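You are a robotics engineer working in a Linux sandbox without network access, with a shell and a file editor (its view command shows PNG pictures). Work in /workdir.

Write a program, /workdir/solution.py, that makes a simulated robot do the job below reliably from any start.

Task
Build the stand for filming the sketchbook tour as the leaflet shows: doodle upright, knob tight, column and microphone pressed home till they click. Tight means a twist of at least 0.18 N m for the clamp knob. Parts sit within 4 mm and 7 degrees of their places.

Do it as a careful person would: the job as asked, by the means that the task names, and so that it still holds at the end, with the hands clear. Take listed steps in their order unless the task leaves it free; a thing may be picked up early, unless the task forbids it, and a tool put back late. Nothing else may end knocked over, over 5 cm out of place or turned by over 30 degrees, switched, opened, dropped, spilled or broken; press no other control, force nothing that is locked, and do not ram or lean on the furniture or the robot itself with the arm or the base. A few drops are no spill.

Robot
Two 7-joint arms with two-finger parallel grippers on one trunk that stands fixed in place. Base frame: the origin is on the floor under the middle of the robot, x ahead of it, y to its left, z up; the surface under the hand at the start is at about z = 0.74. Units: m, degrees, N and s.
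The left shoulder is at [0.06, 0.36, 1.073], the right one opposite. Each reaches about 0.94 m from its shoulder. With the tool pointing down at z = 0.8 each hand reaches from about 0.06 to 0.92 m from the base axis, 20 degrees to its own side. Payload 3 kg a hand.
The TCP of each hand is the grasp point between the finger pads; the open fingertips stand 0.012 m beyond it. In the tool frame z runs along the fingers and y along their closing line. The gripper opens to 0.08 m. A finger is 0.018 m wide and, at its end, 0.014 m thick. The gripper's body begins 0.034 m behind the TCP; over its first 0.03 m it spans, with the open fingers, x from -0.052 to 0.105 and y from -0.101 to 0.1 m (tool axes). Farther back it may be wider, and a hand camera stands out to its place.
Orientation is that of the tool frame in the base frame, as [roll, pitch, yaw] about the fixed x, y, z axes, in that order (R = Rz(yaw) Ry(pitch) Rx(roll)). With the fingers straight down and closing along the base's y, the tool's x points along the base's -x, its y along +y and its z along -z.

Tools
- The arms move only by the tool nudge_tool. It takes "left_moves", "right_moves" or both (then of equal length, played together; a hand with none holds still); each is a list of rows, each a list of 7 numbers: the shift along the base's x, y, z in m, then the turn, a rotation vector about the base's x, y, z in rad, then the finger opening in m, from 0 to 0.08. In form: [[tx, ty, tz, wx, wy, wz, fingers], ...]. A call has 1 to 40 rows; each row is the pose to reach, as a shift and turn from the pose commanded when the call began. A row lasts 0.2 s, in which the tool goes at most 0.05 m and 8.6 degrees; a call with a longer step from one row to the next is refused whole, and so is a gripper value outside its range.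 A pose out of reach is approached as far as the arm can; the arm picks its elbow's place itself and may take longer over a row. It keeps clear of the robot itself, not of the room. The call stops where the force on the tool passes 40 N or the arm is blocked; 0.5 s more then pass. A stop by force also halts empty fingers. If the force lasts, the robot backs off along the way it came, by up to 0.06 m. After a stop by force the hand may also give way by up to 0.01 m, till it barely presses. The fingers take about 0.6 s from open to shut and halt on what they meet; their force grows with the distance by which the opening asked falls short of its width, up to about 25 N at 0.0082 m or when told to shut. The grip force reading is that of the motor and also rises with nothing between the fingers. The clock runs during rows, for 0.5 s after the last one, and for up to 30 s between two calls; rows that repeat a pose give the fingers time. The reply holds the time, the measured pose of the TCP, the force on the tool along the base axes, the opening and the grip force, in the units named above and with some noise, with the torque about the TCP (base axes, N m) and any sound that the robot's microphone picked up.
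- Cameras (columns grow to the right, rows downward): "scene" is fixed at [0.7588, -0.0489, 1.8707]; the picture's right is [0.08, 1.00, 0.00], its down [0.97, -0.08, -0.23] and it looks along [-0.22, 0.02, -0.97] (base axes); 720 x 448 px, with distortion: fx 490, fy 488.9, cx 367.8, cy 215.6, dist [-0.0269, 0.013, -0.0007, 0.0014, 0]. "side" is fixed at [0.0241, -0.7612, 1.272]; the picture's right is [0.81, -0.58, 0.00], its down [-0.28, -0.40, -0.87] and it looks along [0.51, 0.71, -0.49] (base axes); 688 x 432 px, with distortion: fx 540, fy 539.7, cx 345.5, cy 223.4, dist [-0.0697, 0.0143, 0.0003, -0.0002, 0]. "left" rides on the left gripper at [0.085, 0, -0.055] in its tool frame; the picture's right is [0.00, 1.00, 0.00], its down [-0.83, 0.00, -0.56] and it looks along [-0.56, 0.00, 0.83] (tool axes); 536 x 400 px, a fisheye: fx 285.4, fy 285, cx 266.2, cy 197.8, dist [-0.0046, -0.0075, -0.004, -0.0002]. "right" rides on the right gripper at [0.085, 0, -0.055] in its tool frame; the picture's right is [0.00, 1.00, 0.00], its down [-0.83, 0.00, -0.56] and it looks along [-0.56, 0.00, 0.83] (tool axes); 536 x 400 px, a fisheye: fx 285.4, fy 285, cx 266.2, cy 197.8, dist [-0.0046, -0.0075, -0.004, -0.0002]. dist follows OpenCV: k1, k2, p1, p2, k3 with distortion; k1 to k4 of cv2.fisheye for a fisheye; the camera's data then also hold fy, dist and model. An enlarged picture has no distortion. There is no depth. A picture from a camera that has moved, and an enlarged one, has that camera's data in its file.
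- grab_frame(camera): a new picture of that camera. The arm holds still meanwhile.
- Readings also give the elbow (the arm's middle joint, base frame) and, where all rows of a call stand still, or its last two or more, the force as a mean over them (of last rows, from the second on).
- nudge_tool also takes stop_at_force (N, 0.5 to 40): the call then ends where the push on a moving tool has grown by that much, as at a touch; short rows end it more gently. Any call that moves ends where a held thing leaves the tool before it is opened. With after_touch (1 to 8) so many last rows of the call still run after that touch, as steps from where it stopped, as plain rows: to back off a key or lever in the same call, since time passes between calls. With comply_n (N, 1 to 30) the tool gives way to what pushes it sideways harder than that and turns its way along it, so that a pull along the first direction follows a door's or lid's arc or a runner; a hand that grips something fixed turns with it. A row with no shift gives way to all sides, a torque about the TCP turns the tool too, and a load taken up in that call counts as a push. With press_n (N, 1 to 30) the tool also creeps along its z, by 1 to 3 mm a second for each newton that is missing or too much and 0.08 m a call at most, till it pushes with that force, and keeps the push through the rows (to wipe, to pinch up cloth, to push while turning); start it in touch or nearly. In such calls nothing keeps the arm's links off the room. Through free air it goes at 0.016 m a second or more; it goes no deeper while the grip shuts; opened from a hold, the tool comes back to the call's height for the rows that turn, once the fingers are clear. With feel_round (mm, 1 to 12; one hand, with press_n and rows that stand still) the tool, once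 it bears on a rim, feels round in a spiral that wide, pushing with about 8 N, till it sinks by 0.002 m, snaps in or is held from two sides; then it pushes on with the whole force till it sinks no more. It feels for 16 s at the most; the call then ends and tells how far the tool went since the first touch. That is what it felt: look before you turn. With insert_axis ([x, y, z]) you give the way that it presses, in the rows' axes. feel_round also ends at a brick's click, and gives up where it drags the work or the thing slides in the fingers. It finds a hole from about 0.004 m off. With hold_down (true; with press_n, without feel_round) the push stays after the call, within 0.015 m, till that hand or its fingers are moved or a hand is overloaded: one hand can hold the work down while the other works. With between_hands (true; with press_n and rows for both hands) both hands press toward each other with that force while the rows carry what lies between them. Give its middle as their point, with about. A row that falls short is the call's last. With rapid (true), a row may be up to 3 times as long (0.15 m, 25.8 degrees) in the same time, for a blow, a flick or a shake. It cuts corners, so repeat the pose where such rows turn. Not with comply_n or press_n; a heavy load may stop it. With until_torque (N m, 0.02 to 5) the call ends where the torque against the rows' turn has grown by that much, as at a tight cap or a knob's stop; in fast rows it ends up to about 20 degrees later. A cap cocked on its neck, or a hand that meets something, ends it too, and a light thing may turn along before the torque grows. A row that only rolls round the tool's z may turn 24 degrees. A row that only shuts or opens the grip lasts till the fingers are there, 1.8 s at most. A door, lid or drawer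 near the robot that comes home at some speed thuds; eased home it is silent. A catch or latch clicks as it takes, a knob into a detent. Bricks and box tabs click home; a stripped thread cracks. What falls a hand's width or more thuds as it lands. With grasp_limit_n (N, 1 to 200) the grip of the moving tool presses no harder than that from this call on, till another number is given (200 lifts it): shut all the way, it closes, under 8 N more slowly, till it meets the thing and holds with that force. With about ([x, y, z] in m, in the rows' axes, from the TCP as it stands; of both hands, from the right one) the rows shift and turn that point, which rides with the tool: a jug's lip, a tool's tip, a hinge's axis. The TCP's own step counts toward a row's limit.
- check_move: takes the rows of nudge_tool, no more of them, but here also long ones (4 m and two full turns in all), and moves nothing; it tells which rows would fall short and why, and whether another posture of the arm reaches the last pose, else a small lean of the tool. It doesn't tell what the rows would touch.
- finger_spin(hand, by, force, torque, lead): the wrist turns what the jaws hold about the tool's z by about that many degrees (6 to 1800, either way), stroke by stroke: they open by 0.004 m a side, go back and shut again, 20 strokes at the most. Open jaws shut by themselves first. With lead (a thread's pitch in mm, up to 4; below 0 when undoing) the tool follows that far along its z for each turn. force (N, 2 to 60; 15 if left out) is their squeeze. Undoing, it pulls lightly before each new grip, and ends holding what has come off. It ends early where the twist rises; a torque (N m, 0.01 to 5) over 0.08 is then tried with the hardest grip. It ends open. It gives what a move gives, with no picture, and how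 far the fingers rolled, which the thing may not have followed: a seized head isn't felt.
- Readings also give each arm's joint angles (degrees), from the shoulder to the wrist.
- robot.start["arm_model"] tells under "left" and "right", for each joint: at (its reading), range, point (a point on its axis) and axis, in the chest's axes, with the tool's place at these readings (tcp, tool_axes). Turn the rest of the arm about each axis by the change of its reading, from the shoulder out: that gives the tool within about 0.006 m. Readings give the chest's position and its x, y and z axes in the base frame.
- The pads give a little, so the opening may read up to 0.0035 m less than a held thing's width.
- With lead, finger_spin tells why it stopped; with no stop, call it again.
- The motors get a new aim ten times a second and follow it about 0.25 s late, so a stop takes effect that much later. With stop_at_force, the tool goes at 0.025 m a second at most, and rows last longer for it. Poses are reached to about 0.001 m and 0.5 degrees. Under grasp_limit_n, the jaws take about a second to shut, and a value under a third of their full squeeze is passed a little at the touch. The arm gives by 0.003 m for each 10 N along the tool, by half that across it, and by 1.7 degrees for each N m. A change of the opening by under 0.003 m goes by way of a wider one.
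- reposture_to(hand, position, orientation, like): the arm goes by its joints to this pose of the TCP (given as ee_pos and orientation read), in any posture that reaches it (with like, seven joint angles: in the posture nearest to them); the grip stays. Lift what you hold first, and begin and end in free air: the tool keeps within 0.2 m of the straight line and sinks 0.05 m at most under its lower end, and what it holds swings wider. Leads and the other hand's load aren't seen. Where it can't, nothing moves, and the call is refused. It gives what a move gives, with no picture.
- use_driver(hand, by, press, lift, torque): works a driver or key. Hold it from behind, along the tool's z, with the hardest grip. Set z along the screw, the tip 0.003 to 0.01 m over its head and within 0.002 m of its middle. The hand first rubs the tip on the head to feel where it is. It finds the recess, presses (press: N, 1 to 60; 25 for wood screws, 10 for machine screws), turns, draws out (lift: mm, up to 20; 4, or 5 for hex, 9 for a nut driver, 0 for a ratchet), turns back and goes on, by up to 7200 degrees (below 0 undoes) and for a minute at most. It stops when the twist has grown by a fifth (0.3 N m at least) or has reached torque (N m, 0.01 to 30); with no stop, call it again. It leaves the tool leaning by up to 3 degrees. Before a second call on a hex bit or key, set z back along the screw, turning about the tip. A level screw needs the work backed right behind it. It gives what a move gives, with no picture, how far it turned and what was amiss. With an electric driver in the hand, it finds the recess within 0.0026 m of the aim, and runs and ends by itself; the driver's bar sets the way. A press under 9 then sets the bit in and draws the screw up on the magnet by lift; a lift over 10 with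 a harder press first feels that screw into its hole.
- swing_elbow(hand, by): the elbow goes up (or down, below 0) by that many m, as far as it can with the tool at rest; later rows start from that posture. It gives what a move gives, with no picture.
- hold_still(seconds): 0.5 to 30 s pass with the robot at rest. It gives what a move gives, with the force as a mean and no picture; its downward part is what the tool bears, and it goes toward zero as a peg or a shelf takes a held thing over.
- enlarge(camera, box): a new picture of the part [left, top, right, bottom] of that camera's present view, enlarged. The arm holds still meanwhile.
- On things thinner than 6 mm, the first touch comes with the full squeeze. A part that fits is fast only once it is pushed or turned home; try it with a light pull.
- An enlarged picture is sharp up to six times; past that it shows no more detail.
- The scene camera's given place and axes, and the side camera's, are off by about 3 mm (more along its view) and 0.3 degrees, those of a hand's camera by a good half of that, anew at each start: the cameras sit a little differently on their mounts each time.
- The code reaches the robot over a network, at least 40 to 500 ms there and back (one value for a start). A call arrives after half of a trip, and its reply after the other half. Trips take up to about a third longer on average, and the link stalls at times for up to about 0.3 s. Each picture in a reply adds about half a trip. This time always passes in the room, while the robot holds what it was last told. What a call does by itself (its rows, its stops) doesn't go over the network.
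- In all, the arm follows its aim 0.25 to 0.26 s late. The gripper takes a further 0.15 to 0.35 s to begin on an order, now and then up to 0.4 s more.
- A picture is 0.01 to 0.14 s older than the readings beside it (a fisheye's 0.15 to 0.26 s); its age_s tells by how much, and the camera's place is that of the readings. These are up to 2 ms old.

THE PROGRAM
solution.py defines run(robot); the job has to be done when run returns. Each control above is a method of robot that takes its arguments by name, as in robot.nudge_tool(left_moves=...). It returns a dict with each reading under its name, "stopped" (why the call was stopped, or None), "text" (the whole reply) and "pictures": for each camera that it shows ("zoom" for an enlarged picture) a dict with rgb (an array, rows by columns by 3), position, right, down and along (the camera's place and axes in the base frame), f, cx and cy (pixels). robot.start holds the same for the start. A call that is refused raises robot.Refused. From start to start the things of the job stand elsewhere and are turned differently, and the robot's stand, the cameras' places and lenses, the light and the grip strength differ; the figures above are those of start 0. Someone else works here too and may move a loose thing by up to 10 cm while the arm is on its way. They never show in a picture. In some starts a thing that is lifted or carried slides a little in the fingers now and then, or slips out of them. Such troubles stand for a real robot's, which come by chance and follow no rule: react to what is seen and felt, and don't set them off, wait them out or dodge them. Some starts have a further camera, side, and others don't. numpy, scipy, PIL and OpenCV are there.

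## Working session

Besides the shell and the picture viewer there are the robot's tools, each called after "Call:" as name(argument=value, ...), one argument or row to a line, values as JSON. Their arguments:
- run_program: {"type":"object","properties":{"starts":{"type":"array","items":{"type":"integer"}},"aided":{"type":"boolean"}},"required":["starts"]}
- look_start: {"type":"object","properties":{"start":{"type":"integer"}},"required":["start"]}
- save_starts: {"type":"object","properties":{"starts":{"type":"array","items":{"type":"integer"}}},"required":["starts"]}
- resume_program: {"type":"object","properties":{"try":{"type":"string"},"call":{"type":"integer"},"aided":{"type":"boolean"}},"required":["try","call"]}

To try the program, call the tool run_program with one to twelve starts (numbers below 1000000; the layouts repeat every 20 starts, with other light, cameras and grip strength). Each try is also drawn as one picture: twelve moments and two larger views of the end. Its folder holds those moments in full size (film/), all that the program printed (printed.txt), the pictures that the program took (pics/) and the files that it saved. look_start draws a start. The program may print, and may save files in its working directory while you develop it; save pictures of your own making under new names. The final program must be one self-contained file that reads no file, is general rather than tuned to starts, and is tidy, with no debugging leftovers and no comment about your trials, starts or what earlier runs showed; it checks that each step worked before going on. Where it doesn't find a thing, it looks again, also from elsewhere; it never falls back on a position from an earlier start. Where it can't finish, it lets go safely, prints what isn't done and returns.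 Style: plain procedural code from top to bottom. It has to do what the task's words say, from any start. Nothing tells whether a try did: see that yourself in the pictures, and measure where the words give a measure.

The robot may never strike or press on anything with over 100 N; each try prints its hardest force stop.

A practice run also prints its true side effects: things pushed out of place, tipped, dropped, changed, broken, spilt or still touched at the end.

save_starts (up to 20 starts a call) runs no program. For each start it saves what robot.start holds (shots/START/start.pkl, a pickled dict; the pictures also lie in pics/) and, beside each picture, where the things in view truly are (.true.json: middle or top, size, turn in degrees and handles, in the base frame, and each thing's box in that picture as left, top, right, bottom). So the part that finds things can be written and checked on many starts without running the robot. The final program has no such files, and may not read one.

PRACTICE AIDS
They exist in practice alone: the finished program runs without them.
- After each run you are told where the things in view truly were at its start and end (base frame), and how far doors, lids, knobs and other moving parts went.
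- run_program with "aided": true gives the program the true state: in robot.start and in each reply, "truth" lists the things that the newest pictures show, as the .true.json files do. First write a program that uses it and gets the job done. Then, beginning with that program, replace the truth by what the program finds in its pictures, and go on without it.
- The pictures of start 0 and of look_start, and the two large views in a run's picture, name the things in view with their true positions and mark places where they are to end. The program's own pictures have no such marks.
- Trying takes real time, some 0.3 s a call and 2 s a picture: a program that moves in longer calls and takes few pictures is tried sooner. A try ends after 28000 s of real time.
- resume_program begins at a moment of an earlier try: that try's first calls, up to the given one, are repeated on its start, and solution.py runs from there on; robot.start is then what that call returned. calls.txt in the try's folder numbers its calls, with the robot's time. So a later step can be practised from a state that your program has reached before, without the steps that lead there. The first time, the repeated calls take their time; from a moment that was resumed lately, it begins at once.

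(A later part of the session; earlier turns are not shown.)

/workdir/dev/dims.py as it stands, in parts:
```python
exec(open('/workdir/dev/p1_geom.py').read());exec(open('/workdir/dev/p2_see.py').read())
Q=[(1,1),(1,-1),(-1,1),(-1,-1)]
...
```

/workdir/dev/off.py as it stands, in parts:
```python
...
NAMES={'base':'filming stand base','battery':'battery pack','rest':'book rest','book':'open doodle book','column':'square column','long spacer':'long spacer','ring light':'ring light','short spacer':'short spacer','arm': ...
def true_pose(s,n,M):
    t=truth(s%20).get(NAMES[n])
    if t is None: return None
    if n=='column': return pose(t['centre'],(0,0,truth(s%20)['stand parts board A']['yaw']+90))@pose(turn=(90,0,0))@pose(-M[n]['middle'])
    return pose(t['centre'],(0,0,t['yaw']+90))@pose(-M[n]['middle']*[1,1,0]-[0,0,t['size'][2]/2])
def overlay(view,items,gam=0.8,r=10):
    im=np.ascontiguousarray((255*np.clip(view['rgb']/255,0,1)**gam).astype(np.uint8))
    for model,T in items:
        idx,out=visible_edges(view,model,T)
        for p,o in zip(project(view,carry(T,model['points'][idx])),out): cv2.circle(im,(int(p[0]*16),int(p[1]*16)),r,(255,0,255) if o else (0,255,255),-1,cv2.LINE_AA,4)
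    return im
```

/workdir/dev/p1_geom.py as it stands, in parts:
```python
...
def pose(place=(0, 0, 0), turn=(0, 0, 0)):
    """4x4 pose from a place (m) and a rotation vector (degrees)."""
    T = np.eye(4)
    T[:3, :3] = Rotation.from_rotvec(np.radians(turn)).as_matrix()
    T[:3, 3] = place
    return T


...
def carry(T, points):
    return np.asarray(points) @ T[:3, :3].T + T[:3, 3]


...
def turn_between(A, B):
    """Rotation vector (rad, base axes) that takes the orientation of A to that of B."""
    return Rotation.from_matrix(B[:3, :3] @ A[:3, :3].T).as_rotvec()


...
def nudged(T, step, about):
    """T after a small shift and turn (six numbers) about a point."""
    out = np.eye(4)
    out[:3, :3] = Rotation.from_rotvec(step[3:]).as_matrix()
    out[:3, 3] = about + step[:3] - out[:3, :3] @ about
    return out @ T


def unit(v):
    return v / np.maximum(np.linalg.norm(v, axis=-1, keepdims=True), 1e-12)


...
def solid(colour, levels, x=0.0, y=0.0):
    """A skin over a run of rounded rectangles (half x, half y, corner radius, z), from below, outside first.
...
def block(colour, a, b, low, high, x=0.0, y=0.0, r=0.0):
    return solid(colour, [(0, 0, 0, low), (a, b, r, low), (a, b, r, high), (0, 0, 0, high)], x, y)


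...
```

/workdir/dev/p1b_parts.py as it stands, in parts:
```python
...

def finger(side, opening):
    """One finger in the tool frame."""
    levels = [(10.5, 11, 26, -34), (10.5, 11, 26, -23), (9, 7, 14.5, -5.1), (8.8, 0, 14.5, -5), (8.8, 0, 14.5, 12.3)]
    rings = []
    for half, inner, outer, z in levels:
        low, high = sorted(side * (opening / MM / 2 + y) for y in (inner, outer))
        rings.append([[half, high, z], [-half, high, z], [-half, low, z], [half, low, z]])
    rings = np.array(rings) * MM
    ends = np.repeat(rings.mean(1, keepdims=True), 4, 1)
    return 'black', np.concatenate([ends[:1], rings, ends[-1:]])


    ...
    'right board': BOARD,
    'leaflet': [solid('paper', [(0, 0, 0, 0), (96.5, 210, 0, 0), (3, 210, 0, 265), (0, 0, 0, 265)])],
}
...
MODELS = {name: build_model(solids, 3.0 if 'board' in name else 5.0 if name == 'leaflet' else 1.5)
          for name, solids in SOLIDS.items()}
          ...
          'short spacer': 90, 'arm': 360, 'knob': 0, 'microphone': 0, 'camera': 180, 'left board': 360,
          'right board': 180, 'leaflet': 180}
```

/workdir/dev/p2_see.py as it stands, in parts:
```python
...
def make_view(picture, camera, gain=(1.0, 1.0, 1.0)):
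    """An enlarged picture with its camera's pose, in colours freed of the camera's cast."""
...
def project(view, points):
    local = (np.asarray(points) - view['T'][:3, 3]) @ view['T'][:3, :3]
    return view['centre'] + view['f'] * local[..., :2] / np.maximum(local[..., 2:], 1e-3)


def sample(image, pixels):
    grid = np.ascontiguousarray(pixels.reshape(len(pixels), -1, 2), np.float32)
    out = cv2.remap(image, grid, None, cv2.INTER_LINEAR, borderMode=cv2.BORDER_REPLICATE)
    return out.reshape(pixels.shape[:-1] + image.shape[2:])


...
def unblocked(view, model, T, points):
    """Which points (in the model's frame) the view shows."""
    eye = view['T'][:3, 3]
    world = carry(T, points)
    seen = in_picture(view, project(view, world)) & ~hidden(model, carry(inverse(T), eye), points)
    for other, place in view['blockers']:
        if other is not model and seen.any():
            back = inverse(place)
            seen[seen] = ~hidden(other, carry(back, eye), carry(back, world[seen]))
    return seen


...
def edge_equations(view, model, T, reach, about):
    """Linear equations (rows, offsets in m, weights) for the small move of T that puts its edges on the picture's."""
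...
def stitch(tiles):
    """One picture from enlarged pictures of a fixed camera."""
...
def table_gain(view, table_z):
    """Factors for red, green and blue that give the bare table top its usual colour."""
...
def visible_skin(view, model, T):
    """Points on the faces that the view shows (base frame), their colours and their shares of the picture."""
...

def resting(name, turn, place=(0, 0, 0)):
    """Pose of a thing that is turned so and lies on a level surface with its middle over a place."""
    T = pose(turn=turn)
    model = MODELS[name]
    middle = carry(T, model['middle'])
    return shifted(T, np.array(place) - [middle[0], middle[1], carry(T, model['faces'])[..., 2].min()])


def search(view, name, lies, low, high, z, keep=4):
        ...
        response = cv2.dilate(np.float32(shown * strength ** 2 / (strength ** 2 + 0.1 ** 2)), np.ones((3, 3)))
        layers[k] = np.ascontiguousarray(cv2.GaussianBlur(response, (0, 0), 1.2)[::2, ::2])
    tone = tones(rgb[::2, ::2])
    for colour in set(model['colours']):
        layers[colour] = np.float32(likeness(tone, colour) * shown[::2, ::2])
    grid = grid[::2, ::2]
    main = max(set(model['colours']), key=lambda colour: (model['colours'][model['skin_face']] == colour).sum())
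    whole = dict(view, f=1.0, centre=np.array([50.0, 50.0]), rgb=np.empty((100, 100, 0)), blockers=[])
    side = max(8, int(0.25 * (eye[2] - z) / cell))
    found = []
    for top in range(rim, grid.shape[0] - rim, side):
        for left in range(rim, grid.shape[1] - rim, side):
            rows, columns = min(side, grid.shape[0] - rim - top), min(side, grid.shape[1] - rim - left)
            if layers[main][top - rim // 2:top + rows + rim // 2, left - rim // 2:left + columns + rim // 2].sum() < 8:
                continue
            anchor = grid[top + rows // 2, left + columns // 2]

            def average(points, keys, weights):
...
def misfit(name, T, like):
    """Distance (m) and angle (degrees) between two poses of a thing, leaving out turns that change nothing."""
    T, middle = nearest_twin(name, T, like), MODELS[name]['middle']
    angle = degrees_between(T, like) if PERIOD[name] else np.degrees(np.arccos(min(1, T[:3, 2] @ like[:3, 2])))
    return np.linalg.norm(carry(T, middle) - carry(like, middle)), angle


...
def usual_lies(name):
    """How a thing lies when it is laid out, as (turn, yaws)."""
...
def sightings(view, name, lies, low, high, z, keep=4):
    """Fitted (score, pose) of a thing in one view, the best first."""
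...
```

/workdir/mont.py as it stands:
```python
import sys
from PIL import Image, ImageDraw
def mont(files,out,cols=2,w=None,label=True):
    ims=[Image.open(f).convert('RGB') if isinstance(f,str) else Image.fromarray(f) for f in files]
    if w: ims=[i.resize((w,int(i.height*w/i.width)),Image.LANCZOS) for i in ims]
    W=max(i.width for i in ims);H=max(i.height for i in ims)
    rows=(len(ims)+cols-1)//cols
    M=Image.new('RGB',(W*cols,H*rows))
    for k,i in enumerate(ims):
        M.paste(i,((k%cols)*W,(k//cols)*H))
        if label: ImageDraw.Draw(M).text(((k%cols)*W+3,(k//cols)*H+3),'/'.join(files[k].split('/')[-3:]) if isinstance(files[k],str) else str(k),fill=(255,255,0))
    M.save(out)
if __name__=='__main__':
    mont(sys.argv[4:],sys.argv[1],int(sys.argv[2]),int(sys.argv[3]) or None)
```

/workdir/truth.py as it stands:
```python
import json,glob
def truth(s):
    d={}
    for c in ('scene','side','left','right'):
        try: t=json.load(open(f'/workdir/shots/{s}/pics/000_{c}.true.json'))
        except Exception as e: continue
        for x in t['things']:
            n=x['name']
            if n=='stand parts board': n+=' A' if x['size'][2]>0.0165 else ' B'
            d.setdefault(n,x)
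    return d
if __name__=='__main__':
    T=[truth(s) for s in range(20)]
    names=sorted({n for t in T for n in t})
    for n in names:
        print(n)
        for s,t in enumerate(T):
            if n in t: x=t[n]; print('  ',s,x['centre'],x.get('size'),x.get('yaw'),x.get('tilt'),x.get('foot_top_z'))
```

```bash
cd /workdir; cat > /tmp/a.py <<'E'
exec(open('/workdir/dev/off.py').read())
cv2.setNumThreads(1)
ims=[]
for s in (1,2,5,8,9,12,16,18):
    V=pickle.load(open(f'/workdir/runs/005_start{s}/views.pkl','rb'))
    p=stitch([v[3] for v in V[:9]]);v=make_view(p,'scene',table_gain(make_view(p,'scene'),0.74))
    n='long spacer'
    F=sightings(v,n,usual_lies(n),(0.26,-0.68),(0.94,0.52),0.742,6)
    print(s,truth(s)[n]['centre'],[(round(a,2),np.round(T[:2,3],2).tolist()) for a,T in F])
    im=overlay(v,[(MODELS[n],T) for a,T in F[:2]],r=24)
    ims.append(im[im.shape[0]//4:])
mont(ims[:6],'/tmp/a.png',2,800)
E
OMP_NUM_THREADS=1 python3 /tmp/a.py
```

```text
1 [0.675, -0.445, 0.77] [(np.float64(0.5), [0.37, -0.18]), (np.float64(0.47), [0.68, -0.44]), (np.float64(0.41), [0.65, -0.23]), (np.float64(0.38), [0.63, -0.09]), (np.float64(0.32), [0.67, -0.44]), (np.float64(0.32), [0.67, -0.44])]
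2 [0.505, -0.01, 0.77] [(np.float64(0.51), [0.5, -0.01]), (np.float64(0.29), [0.89, -0.04]), (np.float64(0.26), [0.69, -0.32]), (np.float64(0.23), [0.85, 0.02]), (np.float64(0.22), [0.73, 0.05]), (np.float64(0.16), [0.84, 0.01])]
5 [0.736, -0.08, 0.77] [(np.float64(0.62), [0.73, -0.07]), (np.float64(0.62), [0.73, -0.07]), (np.float64(0.36), [0.68, 0.06]), (np.float64(0.32), [0.72, -0.05]), (np.float64(0.22), [0.73, -0.34]), (np.float64(0.2), [0.6, 0.39])]
8 [0.339, -0.386, 0.77] [(np.float64(0.55), [0.48, 0.4]), (np.float64(0.5), [0.48, 0.4]), (np.float64(0.4), [0.33, -0.38]), (np.float64(0.3), [0.33, -0.38]), (np.float64(0.26), [0.55, -0.14]), (np.float64(0.25), [0.57, 0.06])]
9 [0.485, -0.188, 0.776] [(np.float64(0.63), [0.48, -0.18]), (np.float64(0.54), [0.48, -0.17]), (np.float64(0.51), [0.76, -0.3]), (np.float64(0.31), [0.73, -0.04]), (np.float64(0.3), [0.48, -0.17]), (np.float64(0.24), [0.46, -0.17])]
12 [0.678, -0.404, 0.77] [(np.float64(0.62), [0.78, -0.24]), (np.float64(0.55), [0.78, -0.24]), (np.float64(0.52), [0.68, -0.41]), (np.float64(0.36), [0.73, 0.05]), (np.float64(0.33), [0.67, -0.4]), (np.float64(0.22), [0.78, -0.24])]
16 [0.797, -0.25, 0.77] [(np.float64(0.49), [0.79, -0.25]), (np.float64(0.42), [0.79, -0.25]), (np.float64(0.39), [0.73, -0.06]), (np.float64(0.11), [0.89, -0.13]), (np.float64(0.1), [0.86, -0.01]), (np.float64(0.09), [0.88, -0.13])]
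18 [0.756, -0.083, 0.77] [(np.float64(0.7), [0.75, -0.08]), (np.float64(0.38), [0.75, -0.08]), (np.float64(0.37), [0.67, 0.11]), (np.float64(0.29), [0.57, 0.43]), (np.float64(0.24), [0.75, -0.08]), (np.float64(0.23), [0.73, -0.06])]
```

View /tmp/a.png

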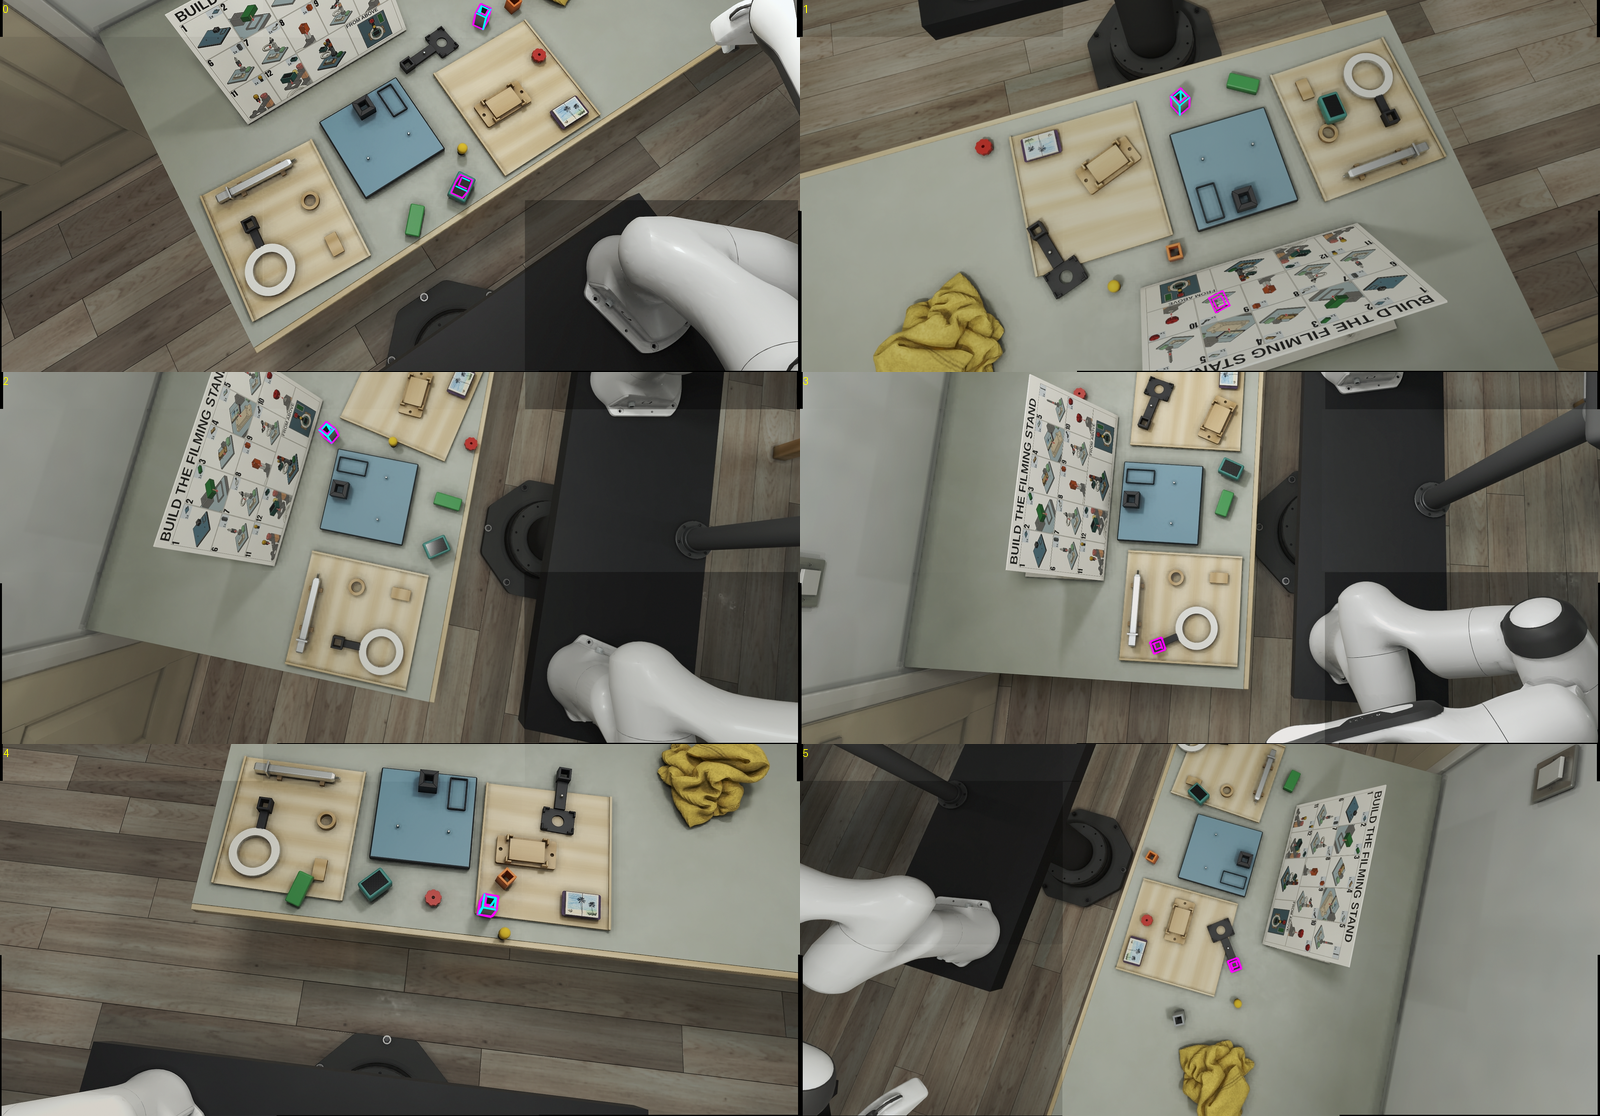

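```bash
cd /workdir; cat > /tmp/a.py <<'E'
exec(open('/workdir/dev/off.py').read())
cv2.setNumThreads(1)
ims=[]
for s in (1,8,9):
    V=pickle.load(open(f'/workdir/runs/005_start{s}/views.pkl','rb'))
    p=stitch([v[3] for v in V[:9]]);v=make_view(p,'scene',table_gain(make_view(p,'scene'),0.74))
    n='leaflet';print(truth(s)[NAMES[n]]);T=true_pose(s,n,MODELS)
    items=[(MODELS[k],true_pose(s,k,MODELS)) for k in ('leaflet','left board','right board')]
    ims.append(overlay(v,items,r=30))
    for x in V:
        if x[0]=='over': ims.append(overlay(make_view(x[3],x[1]),items,r=16))
mont(ims,'/tmp/a.png',3,520)
E
OMP_NUM_THREADS=1 python3 /tmp/a.py
```

```text
{'name': 'filming stand leaflet', 'centre': [0.843, -0.074, 0.873], 'size': [0.42, 0.193, 0.265], 'yaw': -89.0, 'tilt': 0, 'foot_top_z': [0.74, 1.005], 'box': [144, 27, 365, 225]}
{'name': 'filming stand leaflet', 'centre': [0.732, 0.04, 0.873], 'size': [0.42, 0.193, 0.265], 'yaw': -89.0, 'tilt': 0, 'foot_top_z': [0.74, 1.005], 'box': [182, 113, 284, 302]}
{'name': 'filming stand leaflet', 'centre': [0.944, 0.022, 0.873], 'size': [0.42, 0.193, 0.265], 'yaw': -82.0, 'tilt': 0, 'foot_top_z': [0.74, 1.005], 'box': [256, -22, 469, 103]}
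```

View /tmp/a.png

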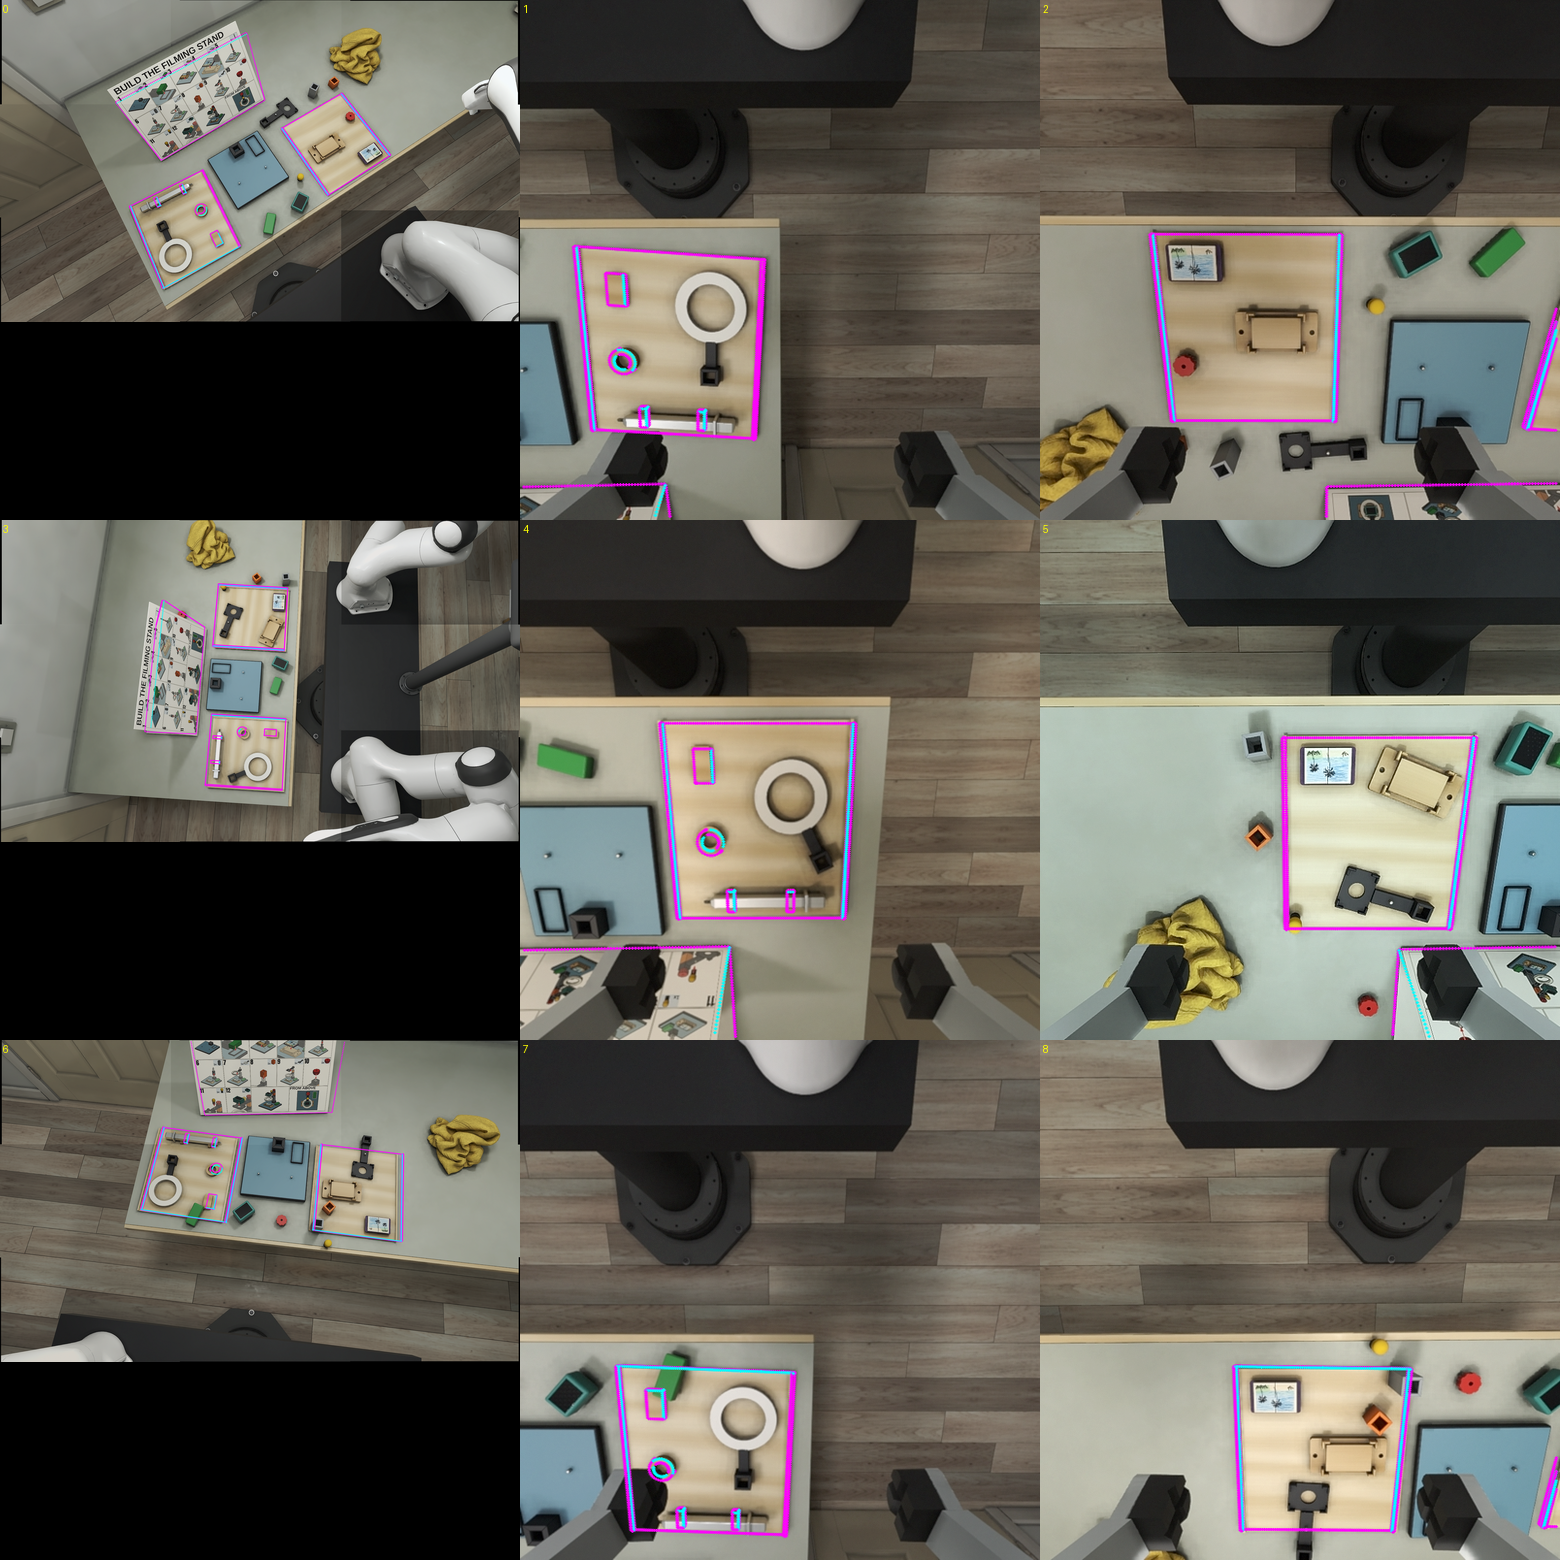

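```bash
cd /workdir; python3 - <<'E'
import re
p='dev/p1b_parts.py';s=open(p).read()
s=s.replace('''def finger(side, opening):''','''def leaning_sheet(colour, half_width, foot, top, height):
    _, rings = block(colour, 1.5, half_width, 0, height)
    rings[..., 0] += foot * MM + rings[..., 2] * (top - foot) / height
    return colour, rings


def finger(side, opening):''')
s=s.replace("""'leaflet': [solid('paper', [(0, 0, 0, 0), (96.5, 210, 0, 0), (3, 210, 0, 265), (0, 0, 0, 265)])],""","""'leaflet': [leaning_sheet('paper', 210, -95, 44, 265)],""")
s=s.replace("'right board': 180, 'leaflet': 180","'right board': 180, 'leaflet': 360")
open(p,'w').write(s)
p='dev/p2_see.py';s=open(p).read()
s=s.replace("""    side = max(8, int(0.25 * (eye[2] - z) / cell))
""","""    side = max(8, int((eye[2] - z) * min(0.25 / cell, 1.2 / model['middle'][2])))
""")
s=s.replace("""    for other, place in view['blockers']:
        if other is not model and seen.any():
""","""    sight = unit(carry(T, model['middle']) - eye)
    cone = model['radius'] / np.linalg.norm(carry(T, model['middle']) - eye)
    for other, place in view['blockers']:
        way = carry(place, other['middle']) - eye
        in_line = np.linalg.norm(np.cross(way, sight)) < other['radius'] + 1.3 * cone * np.linalg.norm(way)
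        if other is not model and in_line and seen.any():
""")
s=s.replace('''def resting(name''','''def fit_with_camera(views, model, start, spread, reaches=(12, 9, 6, 4, 3, 2, 1.5, 1, 1, 0.7, 0.7)):
    """The pose of a thing together with the error in the mount of the camera that took the views."""
    spread = np.concatenate([spread, (3, 3, 4, 0.5, 0.5, 0.5)]) * np.tile([MM] * 3 + [np.pi / 180] * 3, 2)
    stiffness = np.diag((MM / spread) ** 2)
    T, mount = start, np.eye(4)
    for reach in reaches:
        about = T[:3, 3]
        matrix = stiffness.copy()
        target = stiffness @ np.concatenate([start[:3, 3] - about, turn_between(T, start),
                                             -mount[:3, 3], turn_between(mount, np.eye(4))])
        for view in views:
            camera = view['T'] @ mount
            rows, offsets, weight, index = edge_equations(dict(view, T=camera), model, T, reach * MM, about)
            weight = weight / (1 + (offsets / (0.4 * reach * MM)) ** 2)
            arms = carry(T, model['points'][index[:len(rows)]]) - camera[:3, 3]
            rows = np.column_stack([rows, -rows[:, :3] @ camera[:3, :3], np.cross(rows[:, :3], arms) @ camera[:3, :3]])
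            matrix += rows.T @ (rows * weight[:, None])
            target += rows.T @ (weight * offsets)
        step = np.linalg.solve(matrix, target)
        T, mount = nudged(T, step[:6], about), mount @ pose(step[6:9], np.degrees(step[9:]))
    return T, mount


def resting(name''')
open(p,'w').write(s)
E
cat > /tmp/a.py <<'E'
exec(open('/workdir/dev/off.py').read())
cv2.setNumThreads(1)
ims=[];np.set_printoptions(suppress=True,precision=2,linewidth=200)
for s in (1,2,5,8,9,12,16,18):
    V=pickle.load(open(f'/workdir/runs/005_start{s}/views.pkl','rb'))
    p=stitch([v[3] for v in V[:9]]);v=make_view(p,'scene',table_gain(make_view(p,'scene'),0.74))
    B0=sightings(v,'base',usual_lies('base'),(0.4,-0.3),(0.8,0.3),0.74)[0][1];tb=true_pose(s,'base',MODELS)
    pts,cols,_=visible_skin(v,MODELS['base'],B0);print(s,'blue',np.median(sample(v['rgb'],project(v,pts[cols=='blue'])),0))
    for h in ('left','right'):
        t=time.time()
        W=[make_view(x[3],h) for x in V if x[0]=='base' and x[1]==h]
        B,m=fit_with_camera(W,MODELS['base'],B0,(20,20,10,0.5,0.5,5))
        print('  ',h,(B[:3,3]-tb[:3,3])/MM,np.degrees(turn_between(tb,B)),'mount',m[:3,3]/MM,np.degrees(turn_between(np.eye(4),m)),'%.1fs'%(time.time()-t))
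    _,m=fit_with_camera([v],MODELS['base'],B,[0.01]*6);v['T']=v['T']@m
    items=[];o=[]
    for n,lo,hi in (('leaflet',(B[0,3]+0.15,-0.35),(B[0,3]+0.5,0.4)),('left board',(0.35,B[1,3]+0.15),(0.8,B[1,3]+0.45)),('right board',(0.35,B[1,3]-0.45),(0.8,B[1,3]-0.15))):
        t=time.time();F=sightings(v,n,usual_lies(n),lo,hi,0.74);tp=true_pose(s,n,MODELS)
        e=misfit(n,F[0][1],tp) if tp is not None else (0,0)
        o.append('%s %.2f %.0fmm %.1f° %.0fs'%(n,F[0][0],e[0]/MM,e[1],time.time()-t));items.append((MODELS[n],F[0][1]))
    print('  ',o);ims.append(overlay(v,items,r=30))
mont(ims,'/tmp/a.png',3,520)
E
OMP_NUM_THREADS=1 python3 /tmp/a.py
```

```text
1 blue [ 93.89 128.41 141.79]
   left [-0.04  0.66  0.71] [ 0.18  0.06 -0.05] mount [ 0.11 -0.44 -1.68] [-0.02 -0.1   0.09] 0.3s
   right [0.62 0.32 0.63] [0.16 0.03 0.17] mount [-0.43  1.06 -0.55] [-0.08  0.2  -0.18] 0.4s
   ['leaflet 0.71 23mm 2.5° 4s', 'left board 0.77 3mm 0.8° 0s', 'right board 0.77 3mm 0.5° 0s']
2 blue [ 90.35 119.49 127.69]
   left [-0.12 -0.81  0.15] [-0.01  0.18  0.41] mount [ 0.85 -0.42  0.14] [-0.31  0.15 -0.26] 0.3s
   right [-0.02  0.17  0.67] [-0.17  0.08  0.09] mount [ 2.4   0.52 -5.04] [-0.09 -0.12  0.12] 0.3s
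   ['leaflet 0.43 0mm 0.0° 3s', 'left board 0.65 4mm 0.9° 0s', 'right board 0.73 2mm 1.3° 0s']
5 blue [ 98.1  128.15 138.34]
   left [ 0.15 -0.32  0.92] [ 0.53  0.06 -0.29] mount [-1.48  0.28  0.82] [-0.17  0.19  0.32] 0.3s
   right [0.45 0.84 0.23] [ 0.18  0.03 -0.45] mount [-2.32 -0.67 -1.83] [ 0.06 -0.    0.33] 0.3s
   ['leaflet 0.65 21mm 1.7° 2s', 'left board 0.75 3mm 1.2° 0s', 'right board 0.74 3mm 0.6° 0s']
8 blue [102.79 135.42 148.63]
   left [-1.21 -0.29  0.89] [1.55 1.39 0.61] mount [-4.55  4.54 -1.72] [ 0.63  1.22 -0.21] 0.3s
   right [-0.87  0.88 -0.15] [1.53 1.22 0.28] mount [-5.22  3.62 -0.46] [0.59 0.99 0.05] 0.3s
   ['leaflet 0.63 19mm 1.2° 1s', 'left board 0.74 3mm 0.8° 0s', 'right board 0.66 6mm 1.3° 0s']
9 blue [ 87.83 121.03 132.61]
   left [  4.83  10.56 -13.22] [-0.37  0.34 -1.56] mount [3.55 2.04 8.88] [ 0.   -0.71  1.34] 0.4s
   right [ 1.66  3.85 -5.03] [1.51 1.49 0.87] mount [-8.61 -1.08  3.49] [-0.09  1.72  0.11] 0.4s
   ['leaflet 0.34 107mm 3.6° 2s', 'left board 0.68 13mm 0.9° 0s', 'right board 0.74 11mm 0.9° 0s']
12 blue [ 89.81 120.83 131.2 ]
   left [ 0.57 -0.08  0.88] [0.1  0.15 0.02] mount [ 0.76 -0.82 -2.57] [ 0.05  0.07 -0.11] 0.3s
   right [-0.23  0.16 -0.35] [ 0.16  0.18 -0.62] mount [ 2.84 -1.9   3.57] [-0.05 -0.07  0.64] 0.3s
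   ['leaflet 0.49 0mm 0.0° 3s', 'left board 0.56 6mm 1.1° 0s', 'right board 0.71 13mm 3.2° 0s']
16 blue [ 92.22 121.79 132.28]
   left [-0.39 -0.66 -0.39] [0.09 0.14 0.48] mount [ 0.39 -0.09  1.53] [-0.05  0.23 -0.44] 0.4s
   right [-0.3   0.9   0.65] [ 0.11  0.2  -0.18] mount [ 0.58  0.98 -3.57] [-0.1  -0.12  0.17] 0.4s
   ['leaflet 0.63 20mm 1.9° 3s', 'left board 0.61 4mm 1.4° 1s', 'right board 0.79 8mm 1.0° 0s']
18 blue [ 96.02 127.03 139.94]
   left [0.4  0.06 0.07] [ 0.52  0.17 -0.16] mount [-2.54 -2.43  0.9 ] [0.12 0.46 0.24] 0.4s
   right [-0.55  0.23 -0.42] [ 0.14  0.15 -0.57] mount [ 1.34  0.53 -1.49] [-0.11 -0.11  0.51] 0.3s
   ['leaflet 0.72 24mm 2.4° 4s', 'left board 0.70 3mm 0.8° 1s', 'right board 0.61 12mm 2.3° 1s']
```

View /tmp/a.png

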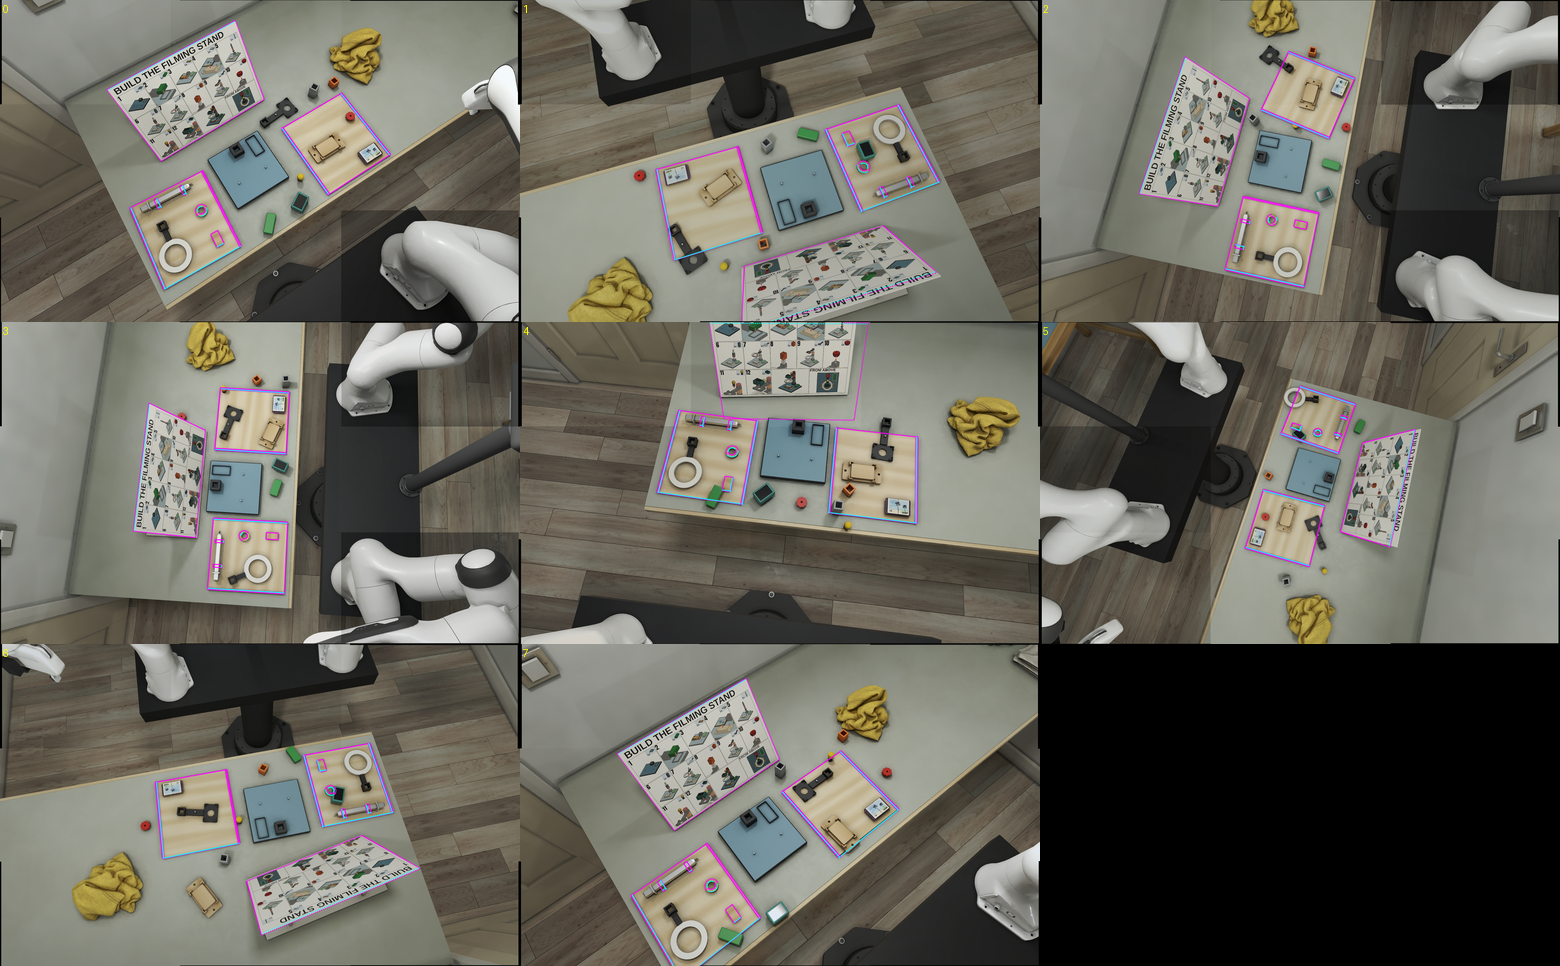

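```bash
cd /workdir; cat > /tmp/a.py <<'E'
exec(open('/workdir/dev/off.py').read())
cv2.setNumThreads(1)
ims=[];np.set_printoptions(suppress=True,precision=2,linewidth=200)
M=MODELS['base']
for s in (2,8,9,12,16):
    V=pickle.load(open(f'/workdir/runs/005_start{s}/views.pkl','rb'));tb=true_pose(s,'base',MODELS)
    for h in ('left','right'):
        W=[make_view(x[3],h) for x in V if x[0]=='base' and x[1]==h]
        for reaches in [(12, 9, 6, 4, 3, 2, 1.5, 1, 1, 0.7, 0.7),[6]*5+[4]*5+[2]*8+[1]*8+[.6]*8]:
            B,m=fit_with_camera(W,M,tb,(20,20,10,0.5,0.5,5),reaches)
            W2=[dict(w,T=w['T']@m) for w in W];r=[]
            for w in W2:
                _,o,wt,_=edge_equations(w,M,B,MM,B[:3,3]);r.append(np.sqrt((wt*o*o).sum()/wt.sum())/MM)
            print(s,h,(B[:3,3]-tb[:3,3])/MM,np.degrees(turn_between(tb,B)),'mount',m[:3,3]/MM,np.degrees(turn_between(np.eye(4),m)),np.array(r))
        if (s,h) in((12,'right'),): ims+=[cv2.resize(overlay(dict(w,rgb=cv2.resize(w['rgb'],None,fx=1.5,fy=1.5,interpolation=cv2.INTER_CUBIC),f=w['f']*1.5,centre=(w['centre']+.5)*1.5-.5),[(M,B)],r=6),None,fx=1,fy=1) for w in W2]
mont(ims,'/tmp/a.png',2)
E
OMP_NUM_THREADS=1 python3 /tmp/a.py
```

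```text
2 left [-0.2  -0.82  0.19] [-0.06  0.11  0.44] mount [ 1.01 -0.34  0.15] [-0.29  0.12 -0.34] [0.48 0.56 0.46 0.37]
2 left [-0.23 -0.82  0.2 ] [-0.06  0.08  0.44] mount [ 1.06 -0.33  0.14] [-0.29  0.11 -0.34] [0.49 0.57 0.46 0.36]
2 right [-0.03  0.16  0.72] [-0.15  0.07  0.09] mount [ 2.43  0.48 -5.12] [-0.1  -0.13  0.12] [0.44 0.34 0.45 0.56]
2 right [-0.05  0.16  0.61] [-0.16  0.06  0.06] mount [ 2.45  0.37 -5.05] [-0.11 -0.14  0.15] [0.44 0.34 0.45 0.56]
8 left [-0.38 -0.49  3.57] [0.43 0.57 0.34] mount [-0.68  4.78 -3.93] [ 0.36  0.31 -0.12] [0.49 0.59 0.77 0.61]
8 left [-0.45 -0.49  1.38] [ 0.03  0.16 -0.08] mount [ 0.95  2.09 -2.16] [-0.13 -0.07  0.24] [0.48 0.53 0.5  0.35]
8 right [0.04 0.4  1.69] [0.23 0.61 0.11] mount [-1.17  3.28 -2.29] [ 0.27 -0.02  0.06] [0.5  0.51 0.62 0.63]
8 right [-0.03  0.35  0.19] [0.02 0.16 0.16] mount [-0.65  1.45 -1.01] [-0.09 -0.14 -0.04] [0.5  0.34 0.48 0.57]
9 left [ 0.48 -0.91  0.69] [0.08 0.1  0.43] mount [ 0.9 -0.9 -5.4] [-0.07 -0.03 -0.26] [0.45 0.64 0.44 0.43]
9 left [ 0.48 -0.92  0.63] [0.09 0.11 0.46] mount [ 0.82 -0.98 -5.35] [-0.08 -0.02 -0.27] [0.45 0.64 0.44 0.43]
9 right [0.16 0.72 1.06] [0.11 0.09 0.24] mount [-1.22 -0.89 -1.9 ] [ 0.09 -0.02  0.01] [0.38 0.38 0.45 0.64]
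9 right [0.11 0.72 0.94] [0.12 0.04 0.23] mount [-1.38 -0.96 -1.81] [0.08 0.01 0.02] [0.39 0.4  0.45 0.63]
12 left [ 0.58 -0.08  1.04] [0.12 0.15 0.01] mount [ 0.79 -0.7  -2.74] [ 0.07  0.07 -0.09] [0.4  0.45 0.43 0.52]
12 left [ 0.54 -0.09  0.93] [0.13 0.11 0.02] mount [ 0.69 -0.78 -2.64] [ 0.06  0.09 -0.1 ] [0.4  0.45 0.37 0.53]
12 right [-0.26  0.15 -0.19] [ 0.13  0.15 -0.63] mount [ 3.07 -1.81  3.39] [-0.03 -0.11  0.63] [0.42 0.33 0.47 0.58]
12 right [-0.28  0.15 -0.28] [ 0.13  0.14 -0.63] mount [ 3.07 -1.91  3.44] [-0.04 -0.12  0.63] [0.42 0.34 0.47 0.58]
16 left [-0.37 -0.65 -0.3 ] [0.1  0.17 0.45] mount [ 0.49 -0.1   1.45] [-0.06  0.21 -0.41] [0.44 0.53 0.45 0.4 ]
16 left [-0.4  -0.67 -0.34] [0.11 0.14 0.48] mount [ 0.39 -0.05  1.48] [-0.04  0.23 -0.43] [0.44 0.53 0.44 0.41]
16 right [-0.29  0.89  0.7 ] [ 0.12  0.21 -0.18] mount [ 0.55  0.99 -3.62] [-0.11 -0.12  0.18] [0.39 0.4  0.43 0.51]
16 right [-0.31  0.89  0.66] [ 0.12  0.2  -0.17] mount [ 0.47  1.   -3.59] [-0.1  -0.1   0.17] [0.39 0.4  0.43 0.5 ]
```

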